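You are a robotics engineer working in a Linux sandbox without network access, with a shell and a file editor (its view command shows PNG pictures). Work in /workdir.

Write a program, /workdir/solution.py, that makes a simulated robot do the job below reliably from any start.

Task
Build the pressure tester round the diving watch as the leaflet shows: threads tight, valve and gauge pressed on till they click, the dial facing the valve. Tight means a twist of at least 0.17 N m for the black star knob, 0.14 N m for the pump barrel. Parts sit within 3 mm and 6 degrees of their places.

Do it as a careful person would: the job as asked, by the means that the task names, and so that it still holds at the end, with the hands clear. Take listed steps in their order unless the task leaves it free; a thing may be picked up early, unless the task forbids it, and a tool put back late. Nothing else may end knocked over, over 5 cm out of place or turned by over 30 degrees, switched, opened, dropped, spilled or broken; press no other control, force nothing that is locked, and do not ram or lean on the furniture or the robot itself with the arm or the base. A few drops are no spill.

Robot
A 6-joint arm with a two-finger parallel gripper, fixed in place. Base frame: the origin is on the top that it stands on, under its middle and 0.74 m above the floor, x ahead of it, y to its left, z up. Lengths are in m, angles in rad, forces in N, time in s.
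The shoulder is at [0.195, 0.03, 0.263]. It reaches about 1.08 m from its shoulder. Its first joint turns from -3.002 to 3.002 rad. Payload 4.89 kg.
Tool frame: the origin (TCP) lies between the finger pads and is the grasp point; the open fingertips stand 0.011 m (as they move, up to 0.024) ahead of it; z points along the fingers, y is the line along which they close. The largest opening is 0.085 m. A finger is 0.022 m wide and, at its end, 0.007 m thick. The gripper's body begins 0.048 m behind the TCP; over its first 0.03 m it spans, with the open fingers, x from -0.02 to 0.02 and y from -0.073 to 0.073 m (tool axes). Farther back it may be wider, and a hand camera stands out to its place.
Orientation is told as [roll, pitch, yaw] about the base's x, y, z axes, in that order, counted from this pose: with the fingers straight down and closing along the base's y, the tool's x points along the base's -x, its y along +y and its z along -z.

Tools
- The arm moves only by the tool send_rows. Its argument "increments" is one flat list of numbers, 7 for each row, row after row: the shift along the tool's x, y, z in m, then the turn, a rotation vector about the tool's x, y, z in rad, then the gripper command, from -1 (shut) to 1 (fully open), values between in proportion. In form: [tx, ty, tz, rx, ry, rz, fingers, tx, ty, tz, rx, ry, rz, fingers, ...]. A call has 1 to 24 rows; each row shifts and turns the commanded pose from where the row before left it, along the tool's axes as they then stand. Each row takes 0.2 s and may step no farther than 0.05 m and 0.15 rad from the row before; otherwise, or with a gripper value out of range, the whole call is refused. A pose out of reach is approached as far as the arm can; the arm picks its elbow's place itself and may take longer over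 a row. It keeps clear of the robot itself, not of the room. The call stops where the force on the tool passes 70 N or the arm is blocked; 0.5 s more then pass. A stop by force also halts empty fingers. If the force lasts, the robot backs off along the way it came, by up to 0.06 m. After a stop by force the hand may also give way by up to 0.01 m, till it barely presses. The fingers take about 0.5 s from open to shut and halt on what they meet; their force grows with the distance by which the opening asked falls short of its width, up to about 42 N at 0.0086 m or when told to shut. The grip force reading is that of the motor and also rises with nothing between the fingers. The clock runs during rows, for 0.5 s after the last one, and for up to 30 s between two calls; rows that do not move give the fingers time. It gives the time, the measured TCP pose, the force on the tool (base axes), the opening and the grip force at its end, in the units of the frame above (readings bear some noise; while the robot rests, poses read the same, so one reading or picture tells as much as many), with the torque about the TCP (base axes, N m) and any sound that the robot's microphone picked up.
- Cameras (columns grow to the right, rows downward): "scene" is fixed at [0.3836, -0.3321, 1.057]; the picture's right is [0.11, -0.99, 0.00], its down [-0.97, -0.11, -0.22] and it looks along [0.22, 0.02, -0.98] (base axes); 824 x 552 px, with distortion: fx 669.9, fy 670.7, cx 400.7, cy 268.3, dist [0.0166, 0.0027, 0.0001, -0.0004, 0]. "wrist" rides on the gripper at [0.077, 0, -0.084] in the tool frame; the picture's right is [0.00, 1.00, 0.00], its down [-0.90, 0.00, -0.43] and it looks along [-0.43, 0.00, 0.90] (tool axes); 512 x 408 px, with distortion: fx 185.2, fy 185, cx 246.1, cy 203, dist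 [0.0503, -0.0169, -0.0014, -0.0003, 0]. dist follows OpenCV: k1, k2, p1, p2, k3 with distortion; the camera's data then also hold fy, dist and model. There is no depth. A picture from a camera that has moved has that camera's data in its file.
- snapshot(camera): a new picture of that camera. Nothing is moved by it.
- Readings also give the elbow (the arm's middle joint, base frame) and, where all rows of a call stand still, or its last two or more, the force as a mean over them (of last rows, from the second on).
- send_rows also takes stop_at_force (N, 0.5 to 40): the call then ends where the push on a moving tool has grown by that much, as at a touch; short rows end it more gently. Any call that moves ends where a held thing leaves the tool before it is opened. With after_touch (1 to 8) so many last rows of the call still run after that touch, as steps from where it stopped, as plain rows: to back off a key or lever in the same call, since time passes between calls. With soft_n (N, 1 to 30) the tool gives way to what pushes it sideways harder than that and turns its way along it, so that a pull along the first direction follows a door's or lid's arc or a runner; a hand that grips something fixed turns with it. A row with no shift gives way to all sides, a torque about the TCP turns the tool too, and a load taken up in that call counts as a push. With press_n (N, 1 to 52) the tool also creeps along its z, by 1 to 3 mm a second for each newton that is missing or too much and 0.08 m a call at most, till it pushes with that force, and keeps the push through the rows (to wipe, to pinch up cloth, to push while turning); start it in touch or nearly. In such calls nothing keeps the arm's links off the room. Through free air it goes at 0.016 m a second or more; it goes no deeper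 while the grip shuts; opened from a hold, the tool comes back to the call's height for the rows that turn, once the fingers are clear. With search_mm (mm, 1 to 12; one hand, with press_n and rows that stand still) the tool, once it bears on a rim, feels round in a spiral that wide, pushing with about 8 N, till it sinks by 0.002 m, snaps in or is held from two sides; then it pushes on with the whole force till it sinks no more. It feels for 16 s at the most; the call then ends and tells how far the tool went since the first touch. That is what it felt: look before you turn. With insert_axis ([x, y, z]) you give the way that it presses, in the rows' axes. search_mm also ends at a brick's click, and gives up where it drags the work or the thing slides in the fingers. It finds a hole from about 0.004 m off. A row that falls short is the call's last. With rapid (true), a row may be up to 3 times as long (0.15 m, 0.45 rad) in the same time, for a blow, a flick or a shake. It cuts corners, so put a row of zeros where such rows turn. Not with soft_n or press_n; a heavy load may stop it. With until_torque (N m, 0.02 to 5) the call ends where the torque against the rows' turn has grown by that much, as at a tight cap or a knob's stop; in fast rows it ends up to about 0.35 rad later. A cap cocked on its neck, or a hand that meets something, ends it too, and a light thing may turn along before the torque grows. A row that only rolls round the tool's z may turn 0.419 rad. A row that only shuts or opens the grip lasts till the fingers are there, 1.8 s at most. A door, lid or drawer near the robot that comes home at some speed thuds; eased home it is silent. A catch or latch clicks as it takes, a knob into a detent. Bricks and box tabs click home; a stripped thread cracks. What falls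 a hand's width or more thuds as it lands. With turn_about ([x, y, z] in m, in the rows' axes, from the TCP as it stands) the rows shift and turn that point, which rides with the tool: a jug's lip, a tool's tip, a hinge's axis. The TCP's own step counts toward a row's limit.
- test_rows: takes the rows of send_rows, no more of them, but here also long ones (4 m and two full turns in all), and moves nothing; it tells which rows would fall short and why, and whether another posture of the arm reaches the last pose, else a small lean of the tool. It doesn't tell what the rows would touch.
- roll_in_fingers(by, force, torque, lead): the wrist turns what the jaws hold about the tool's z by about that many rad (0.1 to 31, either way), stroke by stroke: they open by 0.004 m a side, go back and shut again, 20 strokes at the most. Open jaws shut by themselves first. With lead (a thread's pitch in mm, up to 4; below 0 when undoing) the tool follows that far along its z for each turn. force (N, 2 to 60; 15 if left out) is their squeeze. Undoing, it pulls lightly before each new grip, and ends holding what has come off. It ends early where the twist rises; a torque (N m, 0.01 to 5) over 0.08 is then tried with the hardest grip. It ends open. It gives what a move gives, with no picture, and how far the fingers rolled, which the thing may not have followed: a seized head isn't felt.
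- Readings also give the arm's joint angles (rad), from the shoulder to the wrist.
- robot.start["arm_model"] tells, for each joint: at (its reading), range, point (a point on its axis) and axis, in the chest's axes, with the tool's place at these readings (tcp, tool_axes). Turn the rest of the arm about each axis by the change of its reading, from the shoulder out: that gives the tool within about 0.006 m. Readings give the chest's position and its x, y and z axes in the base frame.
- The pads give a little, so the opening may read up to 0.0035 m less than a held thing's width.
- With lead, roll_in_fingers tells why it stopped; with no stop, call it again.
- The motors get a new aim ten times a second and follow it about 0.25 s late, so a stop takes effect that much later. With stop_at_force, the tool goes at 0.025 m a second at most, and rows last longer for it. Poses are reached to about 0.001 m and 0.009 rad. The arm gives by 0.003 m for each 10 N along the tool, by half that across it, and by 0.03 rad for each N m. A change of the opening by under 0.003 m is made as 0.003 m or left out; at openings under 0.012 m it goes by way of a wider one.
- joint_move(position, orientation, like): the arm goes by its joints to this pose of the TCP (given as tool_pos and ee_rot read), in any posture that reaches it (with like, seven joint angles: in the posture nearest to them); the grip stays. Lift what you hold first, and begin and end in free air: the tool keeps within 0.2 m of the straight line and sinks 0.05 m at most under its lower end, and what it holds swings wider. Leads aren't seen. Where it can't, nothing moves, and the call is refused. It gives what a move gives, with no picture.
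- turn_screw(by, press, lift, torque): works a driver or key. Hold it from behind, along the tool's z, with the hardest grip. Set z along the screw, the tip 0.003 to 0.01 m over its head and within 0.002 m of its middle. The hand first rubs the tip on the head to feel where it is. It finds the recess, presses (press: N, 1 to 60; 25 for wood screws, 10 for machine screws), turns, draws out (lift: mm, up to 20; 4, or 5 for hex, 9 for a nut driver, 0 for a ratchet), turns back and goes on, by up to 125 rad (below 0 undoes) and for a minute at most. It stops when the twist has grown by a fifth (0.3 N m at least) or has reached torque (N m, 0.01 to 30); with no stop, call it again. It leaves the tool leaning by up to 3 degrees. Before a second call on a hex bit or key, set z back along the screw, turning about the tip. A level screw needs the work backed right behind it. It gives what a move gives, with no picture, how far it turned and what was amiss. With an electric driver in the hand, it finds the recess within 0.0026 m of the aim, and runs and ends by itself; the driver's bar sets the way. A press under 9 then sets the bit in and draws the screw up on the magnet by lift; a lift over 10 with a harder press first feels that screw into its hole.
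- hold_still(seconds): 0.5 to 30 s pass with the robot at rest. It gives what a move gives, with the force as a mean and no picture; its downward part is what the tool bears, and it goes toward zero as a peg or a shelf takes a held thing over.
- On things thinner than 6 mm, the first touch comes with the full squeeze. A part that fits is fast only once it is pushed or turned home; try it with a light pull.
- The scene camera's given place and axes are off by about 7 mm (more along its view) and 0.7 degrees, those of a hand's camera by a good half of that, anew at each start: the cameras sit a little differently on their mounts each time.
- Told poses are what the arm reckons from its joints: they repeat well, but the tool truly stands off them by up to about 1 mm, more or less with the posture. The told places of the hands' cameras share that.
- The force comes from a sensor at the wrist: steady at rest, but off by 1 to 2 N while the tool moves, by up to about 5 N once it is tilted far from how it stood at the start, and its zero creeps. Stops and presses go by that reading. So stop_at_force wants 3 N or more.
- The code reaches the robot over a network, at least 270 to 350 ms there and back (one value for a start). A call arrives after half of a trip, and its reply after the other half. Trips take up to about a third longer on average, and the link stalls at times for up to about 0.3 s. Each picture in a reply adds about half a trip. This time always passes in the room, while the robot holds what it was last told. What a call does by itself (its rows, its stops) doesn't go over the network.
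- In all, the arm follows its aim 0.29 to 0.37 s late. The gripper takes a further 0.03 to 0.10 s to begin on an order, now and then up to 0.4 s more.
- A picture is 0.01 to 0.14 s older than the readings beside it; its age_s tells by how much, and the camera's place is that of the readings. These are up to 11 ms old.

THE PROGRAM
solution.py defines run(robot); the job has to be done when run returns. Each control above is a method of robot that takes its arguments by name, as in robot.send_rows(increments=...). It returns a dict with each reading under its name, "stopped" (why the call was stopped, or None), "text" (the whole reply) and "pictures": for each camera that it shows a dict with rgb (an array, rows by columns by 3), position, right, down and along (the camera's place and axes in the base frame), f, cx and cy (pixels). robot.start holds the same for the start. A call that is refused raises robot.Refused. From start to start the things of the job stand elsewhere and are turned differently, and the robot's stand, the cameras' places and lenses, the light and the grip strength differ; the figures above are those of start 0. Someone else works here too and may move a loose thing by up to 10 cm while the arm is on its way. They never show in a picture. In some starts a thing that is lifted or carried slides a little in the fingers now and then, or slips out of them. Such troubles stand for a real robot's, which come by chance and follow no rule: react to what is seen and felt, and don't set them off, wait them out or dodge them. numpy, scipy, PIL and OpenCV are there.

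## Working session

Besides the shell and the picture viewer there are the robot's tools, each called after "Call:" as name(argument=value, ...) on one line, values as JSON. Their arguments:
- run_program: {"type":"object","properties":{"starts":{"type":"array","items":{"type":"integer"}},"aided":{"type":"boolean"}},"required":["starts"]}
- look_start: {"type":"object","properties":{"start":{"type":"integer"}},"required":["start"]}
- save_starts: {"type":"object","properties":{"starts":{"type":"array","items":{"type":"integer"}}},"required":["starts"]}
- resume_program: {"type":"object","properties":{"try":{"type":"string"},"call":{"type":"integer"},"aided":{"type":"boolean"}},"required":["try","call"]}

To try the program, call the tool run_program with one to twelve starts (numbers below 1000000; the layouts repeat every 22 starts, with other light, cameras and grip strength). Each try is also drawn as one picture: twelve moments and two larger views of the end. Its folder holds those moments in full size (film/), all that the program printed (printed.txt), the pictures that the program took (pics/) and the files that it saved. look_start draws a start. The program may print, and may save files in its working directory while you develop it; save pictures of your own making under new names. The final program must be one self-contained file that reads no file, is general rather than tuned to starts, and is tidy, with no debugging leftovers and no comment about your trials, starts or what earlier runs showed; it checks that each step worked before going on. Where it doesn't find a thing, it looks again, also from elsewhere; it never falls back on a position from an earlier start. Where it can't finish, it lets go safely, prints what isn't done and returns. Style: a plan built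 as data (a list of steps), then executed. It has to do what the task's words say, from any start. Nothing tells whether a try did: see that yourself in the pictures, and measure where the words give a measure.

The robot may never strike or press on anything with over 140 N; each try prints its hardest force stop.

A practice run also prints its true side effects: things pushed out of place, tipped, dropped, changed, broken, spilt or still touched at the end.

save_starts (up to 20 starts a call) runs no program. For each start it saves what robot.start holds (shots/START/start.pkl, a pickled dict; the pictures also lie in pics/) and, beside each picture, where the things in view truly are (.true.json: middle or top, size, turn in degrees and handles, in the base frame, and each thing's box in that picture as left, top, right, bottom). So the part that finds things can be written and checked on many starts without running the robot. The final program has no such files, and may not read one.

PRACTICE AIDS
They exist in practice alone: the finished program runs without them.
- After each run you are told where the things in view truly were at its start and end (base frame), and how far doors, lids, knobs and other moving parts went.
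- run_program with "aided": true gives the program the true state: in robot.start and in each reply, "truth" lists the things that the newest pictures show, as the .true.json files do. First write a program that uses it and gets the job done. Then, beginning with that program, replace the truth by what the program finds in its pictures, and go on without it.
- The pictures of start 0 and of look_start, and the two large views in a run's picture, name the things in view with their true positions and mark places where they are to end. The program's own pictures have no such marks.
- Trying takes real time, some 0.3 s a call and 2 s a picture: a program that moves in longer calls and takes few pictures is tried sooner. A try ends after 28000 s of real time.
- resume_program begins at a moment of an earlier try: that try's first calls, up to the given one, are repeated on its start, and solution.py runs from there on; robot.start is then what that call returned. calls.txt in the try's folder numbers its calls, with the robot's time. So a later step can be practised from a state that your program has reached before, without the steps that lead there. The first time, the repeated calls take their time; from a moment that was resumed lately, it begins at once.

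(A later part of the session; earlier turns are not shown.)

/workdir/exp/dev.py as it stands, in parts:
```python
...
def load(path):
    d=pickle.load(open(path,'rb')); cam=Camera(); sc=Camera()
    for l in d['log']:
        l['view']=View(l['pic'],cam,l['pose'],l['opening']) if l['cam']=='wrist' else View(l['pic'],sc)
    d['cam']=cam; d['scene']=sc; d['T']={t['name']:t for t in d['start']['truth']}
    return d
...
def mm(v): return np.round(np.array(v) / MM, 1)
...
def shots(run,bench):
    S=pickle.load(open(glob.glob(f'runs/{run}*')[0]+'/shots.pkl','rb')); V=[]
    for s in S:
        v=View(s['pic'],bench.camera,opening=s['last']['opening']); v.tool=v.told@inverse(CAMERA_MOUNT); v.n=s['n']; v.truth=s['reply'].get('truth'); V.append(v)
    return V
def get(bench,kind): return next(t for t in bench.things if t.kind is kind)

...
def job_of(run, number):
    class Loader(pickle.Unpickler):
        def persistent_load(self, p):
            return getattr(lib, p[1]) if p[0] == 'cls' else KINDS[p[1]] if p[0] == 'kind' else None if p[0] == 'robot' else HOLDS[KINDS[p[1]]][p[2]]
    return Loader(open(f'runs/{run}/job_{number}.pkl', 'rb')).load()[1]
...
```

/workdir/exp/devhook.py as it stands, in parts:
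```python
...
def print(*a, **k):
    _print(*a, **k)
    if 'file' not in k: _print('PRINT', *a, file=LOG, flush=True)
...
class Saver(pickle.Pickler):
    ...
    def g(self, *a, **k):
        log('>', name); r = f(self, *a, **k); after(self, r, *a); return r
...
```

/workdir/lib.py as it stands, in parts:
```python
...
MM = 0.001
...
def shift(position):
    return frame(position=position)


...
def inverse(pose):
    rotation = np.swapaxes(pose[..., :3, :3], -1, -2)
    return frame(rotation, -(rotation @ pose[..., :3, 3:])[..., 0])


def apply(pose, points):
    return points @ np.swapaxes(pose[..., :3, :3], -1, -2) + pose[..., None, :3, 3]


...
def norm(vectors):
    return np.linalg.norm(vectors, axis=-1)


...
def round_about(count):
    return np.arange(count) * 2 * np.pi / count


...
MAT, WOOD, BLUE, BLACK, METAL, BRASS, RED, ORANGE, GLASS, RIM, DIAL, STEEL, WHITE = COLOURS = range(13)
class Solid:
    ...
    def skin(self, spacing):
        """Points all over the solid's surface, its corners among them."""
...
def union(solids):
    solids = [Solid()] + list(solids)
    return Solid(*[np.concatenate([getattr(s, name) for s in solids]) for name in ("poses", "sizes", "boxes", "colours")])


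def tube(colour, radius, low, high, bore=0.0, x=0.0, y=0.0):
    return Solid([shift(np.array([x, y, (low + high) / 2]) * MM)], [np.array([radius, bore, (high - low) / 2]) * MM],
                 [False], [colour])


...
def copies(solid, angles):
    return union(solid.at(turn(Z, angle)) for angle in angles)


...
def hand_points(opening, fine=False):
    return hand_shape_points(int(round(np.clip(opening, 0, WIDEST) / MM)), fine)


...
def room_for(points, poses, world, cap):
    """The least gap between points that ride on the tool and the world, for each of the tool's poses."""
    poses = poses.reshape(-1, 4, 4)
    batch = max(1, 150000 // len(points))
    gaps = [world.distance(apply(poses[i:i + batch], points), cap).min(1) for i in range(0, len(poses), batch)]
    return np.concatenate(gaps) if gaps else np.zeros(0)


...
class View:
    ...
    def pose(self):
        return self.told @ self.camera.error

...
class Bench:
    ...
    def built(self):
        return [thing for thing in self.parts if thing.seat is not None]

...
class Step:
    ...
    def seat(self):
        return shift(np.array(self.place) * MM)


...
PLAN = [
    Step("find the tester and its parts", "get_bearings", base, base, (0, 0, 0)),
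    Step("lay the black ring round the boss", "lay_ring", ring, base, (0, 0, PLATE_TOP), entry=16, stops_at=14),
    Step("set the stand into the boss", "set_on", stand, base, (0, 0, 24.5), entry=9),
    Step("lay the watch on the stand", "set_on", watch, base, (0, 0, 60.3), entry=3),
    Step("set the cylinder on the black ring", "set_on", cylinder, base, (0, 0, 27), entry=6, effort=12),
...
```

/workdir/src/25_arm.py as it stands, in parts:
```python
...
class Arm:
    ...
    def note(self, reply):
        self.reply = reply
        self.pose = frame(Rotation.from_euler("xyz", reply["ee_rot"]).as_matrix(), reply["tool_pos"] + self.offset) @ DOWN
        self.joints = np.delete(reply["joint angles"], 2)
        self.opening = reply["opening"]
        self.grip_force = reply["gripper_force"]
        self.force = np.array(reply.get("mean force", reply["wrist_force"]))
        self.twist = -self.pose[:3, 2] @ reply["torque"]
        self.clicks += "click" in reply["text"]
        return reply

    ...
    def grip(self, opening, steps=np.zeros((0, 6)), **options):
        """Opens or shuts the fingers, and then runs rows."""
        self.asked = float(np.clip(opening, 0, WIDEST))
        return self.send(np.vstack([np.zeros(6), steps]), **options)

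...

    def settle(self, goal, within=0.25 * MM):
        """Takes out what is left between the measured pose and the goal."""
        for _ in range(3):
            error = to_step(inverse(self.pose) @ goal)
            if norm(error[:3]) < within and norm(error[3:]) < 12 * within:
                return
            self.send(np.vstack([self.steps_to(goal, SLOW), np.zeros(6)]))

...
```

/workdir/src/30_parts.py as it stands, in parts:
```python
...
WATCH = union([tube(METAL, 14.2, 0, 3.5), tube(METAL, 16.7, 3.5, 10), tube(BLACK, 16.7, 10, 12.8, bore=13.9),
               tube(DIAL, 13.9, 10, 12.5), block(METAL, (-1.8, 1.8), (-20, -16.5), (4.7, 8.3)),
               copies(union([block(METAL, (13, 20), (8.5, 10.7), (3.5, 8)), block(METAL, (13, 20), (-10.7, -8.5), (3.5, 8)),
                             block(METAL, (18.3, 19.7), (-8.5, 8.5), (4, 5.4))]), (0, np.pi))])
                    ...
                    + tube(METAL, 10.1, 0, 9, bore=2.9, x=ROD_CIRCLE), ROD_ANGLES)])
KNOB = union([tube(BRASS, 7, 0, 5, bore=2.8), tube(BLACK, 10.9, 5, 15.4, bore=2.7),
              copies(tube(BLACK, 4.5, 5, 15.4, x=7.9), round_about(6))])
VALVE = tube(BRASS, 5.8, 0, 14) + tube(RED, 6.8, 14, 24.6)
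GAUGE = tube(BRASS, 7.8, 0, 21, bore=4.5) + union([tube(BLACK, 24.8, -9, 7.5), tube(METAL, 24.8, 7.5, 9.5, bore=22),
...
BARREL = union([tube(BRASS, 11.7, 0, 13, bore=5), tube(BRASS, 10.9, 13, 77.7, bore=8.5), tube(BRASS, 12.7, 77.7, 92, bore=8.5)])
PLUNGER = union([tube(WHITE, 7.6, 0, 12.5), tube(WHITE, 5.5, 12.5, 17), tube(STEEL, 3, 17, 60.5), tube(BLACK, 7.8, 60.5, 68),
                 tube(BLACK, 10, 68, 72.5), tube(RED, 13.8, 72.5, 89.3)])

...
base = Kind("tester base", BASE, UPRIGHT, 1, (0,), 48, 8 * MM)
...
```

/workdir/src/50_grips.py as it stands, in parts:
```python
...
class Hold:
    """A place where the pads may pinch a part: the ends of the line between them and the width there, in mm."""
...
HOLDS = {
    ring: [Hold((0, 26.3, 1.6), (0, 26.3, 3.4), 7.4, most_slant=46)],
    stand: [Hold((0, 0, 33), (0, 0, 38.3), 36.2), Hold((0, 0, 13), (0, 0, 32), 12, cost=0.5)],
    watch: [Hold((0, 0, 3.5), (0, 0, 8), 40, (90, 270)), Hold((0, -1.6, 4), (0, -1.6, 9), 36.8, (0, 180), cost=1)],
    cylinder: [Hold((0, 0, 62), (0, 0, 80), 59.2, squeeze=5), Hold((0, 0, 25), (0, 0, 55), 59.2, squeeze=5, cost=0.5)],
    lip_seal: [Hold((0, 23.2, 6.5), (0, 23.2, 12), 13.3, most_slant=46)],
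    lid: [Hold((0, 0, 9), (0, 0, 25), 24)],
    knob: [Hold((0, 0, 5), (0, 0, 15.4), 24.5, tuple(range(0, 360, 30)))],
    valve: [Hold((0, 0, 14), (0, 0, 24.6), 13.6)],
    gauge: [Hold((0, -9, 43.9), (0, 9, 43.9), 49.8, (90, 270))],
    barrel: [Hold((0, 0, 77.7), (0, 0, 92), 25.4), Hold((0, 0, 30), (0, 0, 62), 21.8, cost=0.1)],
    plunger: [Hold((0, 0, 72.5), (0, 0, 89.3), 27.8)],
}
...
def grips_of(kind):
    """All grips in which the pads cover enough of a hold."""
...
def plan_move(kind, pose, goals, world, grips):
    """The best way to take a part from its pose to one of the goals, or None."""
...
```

```bash
cd /workdir && grep -h "heard" runs/01[78]_*/log.txt | cut -c1-170 | sed 's/T \[[^]]*\]//' | head -30; grep -n "PRINT" runs/018_*/log.txt | cut -c1-150 | head -40; python3 - <<'E'
import pickle
S=pickle.load(open('runs/018_start17/shots.pkl','rb'))
print([t for t in S[60]['truth'] if 'gauge' in t['name'] or 'base' in t['name']])
E
cat exp/t36.py
```

```text
252 send 2  t558 [ 197.3 -465.9  135.1] F [-5.1 -1.9 24.8]  o 13.7 35.2  {'heard': 'snap'}
61 send 15  t146 [ 240.5 -423.9  211.5] F [ 0.5 -0.7  1. ]  o 0.0 35.3 stopped in row 9: the held thing left the too {'heard': 'thud'}
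166 send 2  t374 [ 452.2 -182.9  138.9] F [-1.  -0.8  7.5]  o 13.6 38.1  {'heard': 'snap'}
252 send 2  t550 [ 498.2 -140.6  180.6] F [ 0.1  0.7 19.6]  o 49.6 49.3  {'heard': 'snap'}
198 send 24  t427 [  82.  -651.8  191.5] F [ 0.4 -0.2  1. ]  o 4.3 0.1 stopped in row 24: the held thing left the to {'heard': 'thud'}
runs/018_start11/log.txt:135:PRINT lower the lid over the rods: the part slipped out of the fingers
runs/018_start11/log.txt:404:PRINT no click
runs/018_start11/log.txt:431:PRINT press the gauge on, its dial facing the valve: no grip on the pressure gauge was found
runs/018_start11/log.txt:605:PRINT press the gauge on, its dial facing the valve: no grip on the pressure gauge was found
runs/018_start11/log.txt:779:PRINT press the gauge on, its dial facing the valve: no grip on the pressure gauge was found
runs/018_start11/log.txt:954:PRINT press the gauge on, its dial facing the valve: no grip on the pressure gauge was found
runs/018_start11/log.txt:1129:PRINT press the gauge on, its dial facing the valve: no grip on the pressure gauge was found
runs/018_start14/log.txt:74:PRINT lay the black ring round the boss: the part slipped out of the fingers
runs/018_start14/log.txt:283:PRINT lay the watch on the stand: no clear way for the arm
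runs/018_start14/log.txt:286:PRINT lay the watch on the stand: no clear way for the arm
runs/018_start14/log.txt:330:PRINT lay the watch on the stand: no clear way for the arm
runs/018_start14/log.txt:333:PRINT lay the watch on the stand: no clear way for the arm
runs/018_start14/log.txt:432:PRINT set the cylinder on the black ring: the part slipped out of the fingers
runs/018_start14/log.txt:592:PRINT set the lip seal into the cylinder: the orange lip seal does not sit right
runs/018_start14/log.txt:1181:PRINT tighten knob 3: the black star knob does not get tight
runs/018_start14/log.txt:1203:PRINT tighten knob 3: the tester is not where it was
runs/018_start14/log.txt:1315:PRINT tighten knob 3: the black star knob does not get tight
runs/018_start14/log.txt:1337:PRINT tighten knob 3: the tester is not where it was
runs/018_start14/log.txt:1355:PRINT tighten knob 3: the tester's base was not found
runs/018_start17/log.txt:300:PRINT no click
runs/018_start17/log.txt:423:PRINT no click
runs/018_start17/log.txt:675:PRINT slide the plunger into the barrel: the pump plunger does not go home
runs/018_start17/log.txt:700:PRINT slide the plunger into the barrel: the pump plunger does not go home
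runs/018_start17/log.txt:780:PRINT slide the plunger into the barrel: the pump plunger does not sit right
runs/018_start17/log.txt:830:PRINT slide the plunger into the barrel: the pump plunger does not go home
runs/018_start17/log.txt:897:PRINT slide the plunger into the barrel: the pump plunger does not go home
runs/018_start3/log.txt:190:PRINT press the valve on: the red bleed valve has been moved
runs/018_start3/log.txt:264:PRINT press the valve on: the part slipped out of the fingers
runs/018_start3/log.txt:475:PRINT press the valve on: no grip on the red bleed valve was found
runs/018_start3/log.txt:650:PRINT press the valve on: no grip on the red bleed valve was found
runs/018_start3/log.txt:825:PRINT press the valve on: no grip on the red bleed valve was found
[{'name': 'tester base', 'centre': [0.507, -0.172, 0.067], 'size': [0.19, 0.12, 0.133], 'yaw': -45.0, 'tilt': 0, 'foot_top_z': [0.0, 0.133]}, {'name': 'pressure gauge', 'centre': [0.754, -0.397, 0.015], 'size': [0.05, 0.02, 0.069], 'yaw': -170.0, 'tilt': 79, 'foot_top_z': [-0.005, 0.035]}]
from dev import *
import re
for run in ('018_start14','018_start17','018_start11'):
    S=pickle.load(open(f'runs/{run}/shots.pkl','rb')); L=open(f'runs/{run}/log.txt').read().split('\n'); name=None; n=0
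    for k,l in enumerate(L):
        if l.startswith('located'): name=next(x for x in KINDS if x.split()[-1]==l.split()[1]); c0=None; print(run,name,l[l.index('err'):]) if n<14 else 0; n+=1
        if re.match(r'\d+ snap',l): i=int(l.split()[2])
        if l.startswith('in hand') and i<len(S) and n<=(14 if run[-1]=='4' else 7):
            p=S[i]['pic']; tool=frame(np.stack([p['right'],p['down'],p['along']],1),p['position'])@inverse(CAMERA_MOUNT)
            T=[t for t in S[i]['truth'] if t['name']==name]
            if T:
                t=min(T,key=lambda t:norm(tool[:3,3]-t['centre'])); c=spot(inverse(tool),t['centre']); c0=c if c0 is None else c0
                print('    ',l[8:],'true',mm(c),'moved',mm(c-c0),'up',np.round(tool[2,:3],2),t['tilt'],t['yaw'])
```

```bash
cd /workdir && python3 exp/t36.py | cut -c1-170 | head -90
```

```text
018_start14 black seal ring err [-0.3  0.5 -0.4] tilt 0.8 true 0
     [ 2.2 -0.7 -0.6] [1.  0.7 0. ] [0.26 0.69] true [  5.5 -27.2  23.6] moved [0. 0. 0.] up [-0.27  0.01 -0.96] 0 -94.0
018_start14 black seal ring err [-1.1  1.  -1. ] tilt 0.7 true 0
     [-2.4 -0.3 -1.9] [ 1.  -0.1 -0.2] [0.05 0.7 ] true [ -0.4 -26.4  21.1] moved [0. 0. 0.] up [ 0.    0.01 -1.  ] 1 -79.0
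     [-2.4 -0.3 -1.9] [ 1.  -0.1 -0.2] [0.69 0.7 ] true [ -0.7 -28.   21.2] moved [-0.3 -1.5  0.1] up [ 0.    0.01 -1.  ] 0 41.0
     [-2.3 -0.3 -1.9] [ 1.  -0.1 -0.2] [0.63 0.64] true [ -0.3 -27.2  22. ] moved [ 0.  -0.8  0.9] up [ 0.01  0.02 -1.  ] 1 41.0
018_start14 watch stand err [-0.4  0.5 -0.2] tilt 0.4 true 0
     [ 0.1 -0.   0.1] [0.  0.1 0. ] [0.73 0.77] true [-1.8 -0.9 33.9] moved [0. 0. 0.] up [ 0.13  0.   -0.99] 0 -34.0
     [ 0.4 -0.1  0.8] [ 0.2 -1.2  0. ] [0.63 0.68] true [-2.3 -0.1 34. ] moved [-0.6  0.8  0.1] up [ 0.13 -0.   -0.99] 0 -34.0
     [ 0.4 -0.1  0.8] [ 0.2 -1.2  0. ] [0.54 0.54] true [-2.3 -0.1 33.1] moved [-0.5  0.9 -0.8] up [ 0.15  0.01 -0.99] 2 -33.0
018_start14 diving watch err [-0.1  0.4 -0.3] tilt 2.4 true 0
     [-0.2 -0.  -0.2] [ 0.  -0.2 -0. ] [0.62 0.62] true [ 4.4  0.9 18.9] moved [0. 0. 0.] up [ 0.03 -0.02 -1.  ] 0 -36.0
     [-0.2 -0.1 -0.2] [ 0.1 -0.1 -0. ] [0.55 0.58] true [ 5.1 -0.4 18.9] moved [ 0.7 -1.3  0. ] up [ 0.03 -0.02 -1.  ] 0 -150.0
018_start14 diving watch err [-0.2  0.6 -0.1] tilt 2.0 true 0
     [ 0.1 -0.   0.1] [ 0.   0.1 -0. ] [0.57 0.59] true [ 4.6 -0.1 20.8] moved [0. 0. 0.] up [-0.03  0.02 -1.  ] 1 -150.0
     [ 0.1 -0.   0.1] [ 0.   0.1 -0. ] [0.57 0.58] true [ 4.7 -0.5 20.1] moved [ 0.1 -0.4 -0.7] up [-0.03  0.02 -1.  ] 1 -150.0
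018_start14 diving watch err [-0.5  0.5 -0.6] tilt 2.1 true 0
     [-0.1  0.  -0.1] [ 0.  -0.1 -0. ] [0.62 0.63] true [-5.   0.4 19.7] moved [0. 0. 0.] up [ 0.04  0.02 -1.  ] 1 -150.0
     [-0.1  0.  -0. ] [ 0. -0. -0.] [0.56 0.58] true [-3.1  0.6 19.5] moved [ 1.9  0.2 -0.1] up [ 0.    0.01 -1.  ] 3 90.0
     [-0.  0. -0.] [ 0. -0. -0.] [0.53 0.54] true [-3.4  0.1 19.7] moved [ 1.6 -0.3  0. ] up [-0.   -0.01 -1.  ] 3 90.0
018_start14 clear cylinder err [-0.5  0.1 -0.1] tilt 0.1 true 0
018_start14 clear cylinder err [-1.3  0.9 -0. ] tilt 0.0 true 0
     [-0.2  0.8 -0.4] [-0.1  0.3 -0. ] [0.44 0.48] true [ 5.3  1.  36.2] moved [0. 0. 0.] up [-0.13 -0.01 -0.99] 0 -45.0
     [-0.1  0.8 -0.3] [-0.1  0.3 -0. ] [0.43 0.42] true [ 3.1  0.6 35.9] moved [-2.1 -0.4 -0.3] up [-0.14 -0.   -0.99] 0 75.0
     [-0.1  0.8 -0.3] [-0.1  0.3 -0. ] [0.18 0.12] true [ 3.1  0.6 36.6] moved [-2.2 -0.4  0.4] up [-0.13 -0.01 -0.99] 0 74.0
018_start14 orange lip seal err [-1.   0.4  0.3] tilt 0.6 true 0
     [ 0.1 -0.1  0.4] [ 1.2 -1.   0.1] [0.73 0.77] true [ -1.3 -23.5  26.3] moved [0. 0. 0.] up [ 0.13  0.01 -0.99] 0 -98.0
     [ 0.  -0.2  0.4] [ 1.2 -1.   0.1] [0.75 0.76] true [ -1.  -24.6  26.2] moved [ 0.3 -1.2 -0.2] up [ 0.15  0.02 -0.99] 1 -8.0
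     [ 0.  -0.2  0.4] [ 1.2 -1.   0.1] [0.76 0.76] true [ -1.2 -24.5  25.9] moved [ 0.1 -1.1 -0.4] up [ 0.15  0.02 -0.99] 1 -8.0
018_start14 orange lip seal err [-1.1  0.9  1.2] tilt 1.7 true 1
     [-0.4 -0.7  0.7] [ 0.2 -1.3 -0. ] [0.68 0.75] true [ -1.  -23.4  25.1] moved [0. 0. 0.] up [ 0.03 -0.01 -1.  ] 1 -7.0
     [-0.4 -0.7  0.7] [ 0.2 -1.3 -0. ] [0.79 0.79] true [  1.3 -23.3  26. ] moved [2.4 0.1 0.9] up [ 0.03  0.01 -1.  ] 1 173.0
     [-0.4 -0.7  0.7] [ 0.2 -1.2 -0. ] [0.78 0.78] true [  1.2 -23.6  25.9] moved [ 2.2 -0.2  0.8] up [ 0.03  0.01 -1.  ] 1 173.0
018_start14 chamber lid err [-1.   0.4 -0.8] tilt 8.2 true 8
     [-0.   0.1  0. ] [-0.1 -0.   0.1] [0.6  0.63] true [10.7  0.2 17. ] moved [0. 0. 0.] up [ 0.14 -0.   -0.99] 8 55.0
     [-0.2  0.1  2.1] [-0.3 -0.4  2.4] [0.47 0.66] true [12.   1.1 18.9] moved [1.3 0.9 1.9] up [-0.   -0.01 -1.  ] 0 -92.0
     [-0.1  0.1  2.1] [-0.3 -0.4  2.4] [0.65 0.65] true [12.1  0.8 19.1] moved [1.4 0.6 2.1] up [ 0.01 -0.01 -1.  ] 1 -90.0
018_start14 black star knob err [-1.   1.   1.8] tilt 0.9 true 0
     [-0.4  0.1  0.4] [ 0.1 -1.5 -0.2] [0.65 0.72] true [-1.1 -1.  21.5] moved [0. 0. 0.] up [ 0.02  0.01 -1.  ] 0 102.0
     [-0.4  0.1  0.4] [ 0.1 -1.5 -0.2] [0.58 0.6 ] true [-0.6  0.1 21.6] moved [0.5 1.1 0.2] up [ 0.03 -0.   -1.  ] 1 45.0
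     [-0.4  0.1  0.5] [ 0.1 -1.5 -0.2] [0.51 0.52] true [-0.5  0.1 21.8] moved [0.6 1.1 0.3] up [ 0.03 -0.   -1.  ] 1 45.0
018_start14 black star knob err [-0.9  0.7  1.6] tilt 0.7 true 0
     [-1.4  0.   0.8] [-0.1 -1.5  0.1] [0.51 0.75] true [-1.5 -0.2 22. ] moved [0. 0. 0.] up [ 0.01  0.   -1.  ] 0 86.0
     [-1.4  0.   0.8] [-0.1 -1.5  0.1] [0.76 0.78] true [-1.5  1.1 21.8] moved [-0.   1.3 -0.2] up [ 0.03 -0.   -1.  ] 1 30.0
     [-1.4  0.1  0.8] [-0.1 -1.5  0.1] [0.61 0.61] true [-1.   0.8 21.8] moved [ 0.5  1.  -0.2] up [ 0.03 -0.   -1.  ] 1 30.0
018_start14 black star knob err [-0.7  0.4  1.8] tilt 2.8 true 0
     [0. 0. 0.] [-0.  0. -0.] [0.56 0.6 ] true [-0.2  0.3 22.1] moved [0. 0. 0.] up [ 0.04  0.03 -1.  ] 0 17.0
     [-0.2  0.1  1. ] [-0.  -1.  -0.1] [0.63 0.67] true [ 0.1  1.1 22.4] moved [0.2 0.7 0.3] up [ 0.01 -0.   -1.  ] 2 -1.0
     [-0.2  0.   1. ] [-0.  -1.1 -0.1] [0.58 0.59] true [ 0.4  0.7 21.9] moved [ 0.6  0.3 -0.2] up [ 0.03 -0.   -1.  ] 2 -1.0
018_start17 clear cylinder err [ 1.  -0.7  0.5] tilt 0.1 true 0
     [-0.2  0.1 -0.2] [ 0.1 -0.   0. ] [0.46 0.5 ] true [-4.1 -0.1 43.7] moved [0. 0. 0.] up [ 0.13  0.01 -0.99] 0 -75.0
     [-0.1  0.1 -0.1] [ 0.1 -0.   0. ] [0.39 0.34] true [-4.5  0.2 43.7] moved [-0.4  0.4  0. ] up [ 0.13 -0.   -0.99] 1 -45.0
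     [-0.1  0.1 -0.2] [ 0.  -0.1  0. ] [0.2  0.22] true [-3.8  0.4 43.7] moved [0.2 0.5 0.1] up [ 0.13  0.   -0.99] 0 -45.0
018_start17 chamber lid err [ 0.3  0.  -1.2] tilt 7.0 true 7
     [-0.   0.1 -0. ] [-0.1 -0.1  0.1] [0.58 0.6 ] true [ 8.  -7.3 16.4] moved [0. 0. 0.] up [-0.11  0.04 -0.99] 7 158.0
     [-0.  0. -0.] [-0.1 -0.1  0.1] [0.64 0.66] true [ 8.  -8.3 16.9] moved [-0.  -1.   0.5] up [-0. -0. -1.] 0 -46.0
     [-0.  0. -0.] [-0.1 -0.1  0.1] [0.66 0.67] true [ 7.8 -8.4 16.4] moved [-0.2 -1.1  0. ] up [ 0.   -0.02 -1.  ] 1 -45.0
018_start17 red bleed valve err [ 0.2 -0.5  0.6] tilt 86.1 true 87
     [-0.  0. -0.] [-0. -0.  0.] [0.66 0.65] true [ 0.2 -0.1 27.5] moved [0. 0. 0.] up [ 0.42  0.26 -0.87] 87 -172.0
     [-0.7  0.1  2.5] [-0.3 -2.6  0. ] [0.36 0.42] true [ 0.1  1.3 27.9] moved [-0.1  1.4  0.4] up [-0.86  0.01 -0.51] 2 -150.0
     [-0.7  0.1  2.5] [-0.3 -2.6  0. ] [0.56 0.57] true [ 0.3  0.8 27.7] moved [0.  0.9 0.2] up [-0.84  0.   -0.54] 5 -150.0
018_start17 pressure gauge err [ 0.5 -0.9 -0.4] tilt 79.5 true 79
     [0.1 0.  0.1] [-0.   0.2  0. ] [0.81 0.81] true [-0.1  0.9 25.3] moved [0. 0. 0.] up [ 0.66  0.13 -0.74] 79 -170.0
     [0.6 0.5 0.3] [ 2.9  0.9 -2.3] [0.35 0.57] true [ 0.9 -1.2 25.2] moved [ 1.  -2.1 -0.1] up [-0.62 -0.   -0.79] 5 -46.0
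     [0.6 0.5 0.3] [ 2.9  0.9 -2.3] [0.59 0.6 ] true [ 1.5 -1.8 25.4] moved [ 1.6 -2.7  0.1] up [-0.62  0.06 -0.78] 2 -46.0
018_start17 pump barrel err [-0.2 -0.4  0.9] tilt 91.9 true 92
     [-2.6  0.1  0.1] [-0.1  6.   0.5] [0.4  0.58] true [-39.5   0.3  17.3] moved [0. 0. 0.] up [ 0.09  0.26 -0.96] 86 -61.0
     [-2.6  0.1  0.1] [-0.1  6.1  0.4] [0.78 0.77] true [-39.    1.1  17.4] moved [0.5 0.8 0. ] up [ 0.03 -0.   -1.  ] 89 -89.0
018_start17 pump barrel err [ 0.7 -0.8 -0. ] tilt 89.0 true 89
     [-1.3 -0.2  0.3] [-0.3  0.5  0.7] [0.79 0.85] true [30.5 -0.7 44.1] moved [0. 0. 0.] up [ 0.59 -0.   -0.81] 89 -90.0
     [-1.3 -0.2  0.3] [-0.3  0.5  0.7] [0.71 0.7 ] true [30.1  1.6 44. ] moved [-0.4  2.4 -0.1] up [-0.8  -0.01 -0.6 ] 1 154.0
018_start17 pump barrel err [ 0.7 -1.   0.8] tilt 0.1 true 0
     [-0.  -0.1 -0. ] [ 0.2  0.  -0. ] [0.61 0.62] true [ 0.2 -0.7 50.3] moved [0. 0. 0.] up [-0.01  0.   -1.  ] 0 154.0
     [-0.  -0.  -0.1] [ 0.1 -0.  -0. ] [0.33 0.35] true [ 0.8 -0.7 49.7] moved [ 0.7  0.  -0.6] up [ 0.    0.01 -1.  ] 0 -131.0
     [-0. -0. -0.] [ 0.1  0.  -0. ] [0.26 0.29] true [ 0.7 -0.3 50.2] moved [ 0.5  0.4 -0.1] up [-0.    0.01 -1.  ] 0 -131.0
018_start17 pump plunger err [ 0.3 -0.6 -1.5] tilt 0.1 true 0
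018_start17 pump plunger err [ 0.8 -0.4 -1.3] tilt 0.0 true 0
018_start17 pump plunger err [ 2.  -1.5 -1.9] tilt 7.7 true 5
018_start17 pump plunger err [ 0.5 -0.4 -1.5] tilt 0.2 true 0
018_start11 clear cylinder err [1.  0.1 0.5] tilt 0.1 true 0
     [0.2 0.1 0.2] [-0.1  0.2 -0. ] [0.55 0.58] true [-2.9 -0.5 44.4] moved [0. 0. 0.] up [ 0.13 -0.   -0.99] 0 98.0
     [0.1 0.1 0.1] [-0.1  0.2 -0. ] [0.4 0.4] true [-2.8 -0.4 44.5] moved [0.  0.1 0.1] up [ 0.12 -0.   -0.99] 0 127.0
     [0.2 0.1 0.2] [-0.1  0.2 -0. ] [0.1  0.11] true [-2.6  0.  44.4] moved [ 0.3  0.5 -0. ] up [ 0.13 -0.   -0.99] 0 128.0
018_start11 chamber lid err [0.8 0.4 0.4] tilt 7.1 true 7
018_start11 chamber lid err [ 0.5  0.5 -0.8] tilt 8.4 true 8
     [-0.1  0.1 -0. ] [-0.  -0.1  0. ] [0.61 0.62] true [14.6 -0.7 15.2] moved [0. 0. 0.] up [ 0.02  0.   -1.  ] 8 58.0
     [-0.1  0.1 -0. ] [-0.1 -0.1  0. ] [0.62 0.64] true [12.9 -0.  15.6] moved [-1.6  0.7  0.4] up [-0.13 -0.   -0.99] 0 -90.0
     [-0.1  0.1 -0. ] [-0.  -0.1  0.1] [0.61 0.63] true [13.6 -0.1 15.5] moved [-0.9  0.6  0.3] up [-0.13 -0.   -0.99] 1 -90.0
018_start11 red bleed valve err [0.1 0.3 1.1] tilt 87.1 true 87
     [-2.   0.3  2.6] [-0.5  0.2 -0.4] [0.52 0.64] true [-6.8  1.2 24.4] moved [0. 0. 0.] up [-0.08 -0.24 -0.97] 87 41.0
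```

```bash
cd /workdir && python3 - <<'E'
import re
def sub(path, old, new, count=1):
    s = open(path).read()
    assert s.count(old) >= 1, (path, old)
    open(path, 'w').write(s.replace(old, new, count))

# parts
sub('src/30_parts.py', '''KNOB = union([tube(BRASS, 7, 0, 5, bore=2.8), tube(BLACK, 10.9, 5, 15.4, bore=2.7),
              copies(tube(BLACK, 4.5, 5, 15.4, x=7.9), round_about(6))])
VALVE = tube(BRASS, 5.8, 0, 14) + tube(RED, 6.8, 14, 24.6)''', '''KNOB = union([tube(BRASS, 7, 0, 6, bore=2.8), tube(BLACK, 10.8, 6, 16.2, bore=3),
              copies(tube(BLACK, 4.2, 6, 16.2, x=8.3), round_about(6))])
VALVE = tube(BRASS, 5.7, 0, 14) + tube(RED, 6.6, 14, 24.5)''')
sub('src/30_parts.py', '''PLUNGER = union([tube(WHITE, 7.6, 0, 12.5), tube(WHITE, 5.5, 12.5, 17), tube(STEEL, 3, 17, 60.5), tube(BLACK, 7.8, 60.5, 68),
                 tube(BLACK, 10, 68, 72.5), tube(RED, 13.8, 72.5, 89.3)])''', '''PLUNGER = union([tube(WHITE, 7.5, 0, 12.5), tube(WHITE, 6, 12.5, 17), tube(STEEL, 2.9, 17, 62.7), tube(BLACK, 6.9, 62.7, 68),
                 tube(BLACK, 9.1, 68, 75.8), tube(RED, 13.9, 75.8, 87), tube(RED, 11.4, 87, 90)])''')
# holds
sub('src/50_grips.py', "knob: [Hold((0, 0, 5), (0, 0, 15.4), 24.5,", "knob: [Hold((0, 0, 6), (0, 0, 16.2), 24.5,")
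sub('src/50_grips.py', "valve: [Hold((0, 0, 14), (0, 0, 24.6), 13.6)],", "valve: [Hold((0, 0, 14), (0, 0, 24.5), 13.6)],")
sub('src/50_grips.py', "plunger: [Hold((0, 0, 72.5), (0, 0, 89.3), 27.8)],", "plunger: [Hold((0, 0, 75.8), (0, 0, 87), 27.8)],")
sub('src/50_grips.py', "lip_seal: [Hold((0, 23.2, 6.5), (0, 23.2, 12), 13.3, most_slant=46)],",
    "lip_seal: [Hold((0, 23.2, 6.5), (0, 23.2, 12), 13.3, most_slant=46), Hold((0, 0, 5.8), (0, 0, 12), 59.8, squeeze=10, cost=1)],")
# clicks
sub('src/25_arm.py', '''self.clicks += "click" in reply["text"]''', '''self.clicks += any(sound in str(reply.get("heard")) for sound in ("click", "snap"))''')
sub('src/25_arm.py', '''    def settle(self, goal, within=0.25 * MM):''', '''    def settle(self, goal, within=0.4 * MM):''')
sub('src/25_arm.py', "norm(error[3:]) < 12 * within:", "norm(error[3:]) < 10 * within:")
E
sed -n 275,290p runs/018_start14/log.txt | cut -c1-200
cat > exp/t37.py <<'E'
from dev import *
job=job_of('018_start14',3); b=job.bench
print([ (t.kind.name, mm(t.pose[:3,3])) for t in b.built()])
th=next(t for t in b.parts if t.kind is watch); step=PLAN[3]
world=b.world(th); grips=[g for g in grips_of(watch) if g.hold is HOLDS[watch][0]]
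m=plan_move(watch, th.pose, b.base.pose@step.seat[None], world, grips)
tool=m.goal@m.on_part; pts=np.concatenate([hand_points(m.grip.width), apply(inverse(m.on_part), WATCH.skin(8*MM))])
hs=np.arange(0.013,0.25,0.01); print(mm(room_for(pts, shift(np.outer(hs,Z))@tool, world, 0.04)))
E
python3 exp/t37.py
```

```text
215 send 3 {'stop_at_force': 5} t479 [ 334.8 -188.8   38. ] F [-0.3 -0.4 -0.2] T [0.04, -0.03, 0.01] o 56.0 0.0  
216 send 4 {'stop_at_force': 3} t481 [ 335.2 -188.    33.9] F [-0.2 -0.3  0.1] T [0.04, -0.01, 0.0] o 56.0 0.1  
reached 0.64 [-0.1 -0.6  0.6] [-0.2  0.3 -0.2]
217 send 1  t482 [ 335.1 -187.9   34.1] F [-0.2  0.2  0.1] T [-0.03, -0.01, 0.01] o 41.3 41.8  
218 send 8  t485 [ 335.1 -187.9   85.7] F [-0.1 -0.2 -0.9] T [0.03, -0.01, -0.03] o 41.3 42.2  
> look
219 snap 68
in hand [-0.2 -0.  -0.2] [ 0.  -0.2 -0. ] [0.62 0.62]
PRINT lay the watch on the stand: no clear way for the arm
220 send 2  t488 [ 336.1 -187.6  105.8] F [-0.2 -0.3 -0.7] T [0.03, -0.02, -0.02] o 41.3 41.8  
> insert
PRINT lay the watch on the stand: no clear way for the arm
221 send 2  t490 [ 336.2 -187.5  125.6] F [-0.6 -0.3 -1.2] T [0.04, -0.07, -0.01] o 41.3 42.1  
222 send 2  t491 [ 336.2 -187.3  146.2] F [ 0.  -0.5 -1. ] T [0.07, 0.01, -0.02] o 41.3 41.9  
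223 send 24  t497 [ 108.6 -517.6  193.7] F [ 0.2 -0.1 -0.6] T [0.02, 0.06, 0.0] o 41.3 41.6  
224 send 6  t499 [ 109.2 -515.9   56.7] F [-0.2 -0.1 -0.4] T [0.02, 0.0, 0.02] o 41.3 41.9  
[('black seal ring', array([ 238.3, -449.3,   22. ])), ('watch stand', array([ 239.4, -450.7,   24.7]))]
[ 8.4  8.4 13.4 13.9 13.9 13.9 15.5 21.  29.  38.  40.  40.  40.  40.  40.  40.  40.  40.  40.  40.  40.  40.  40.  40. ]
```

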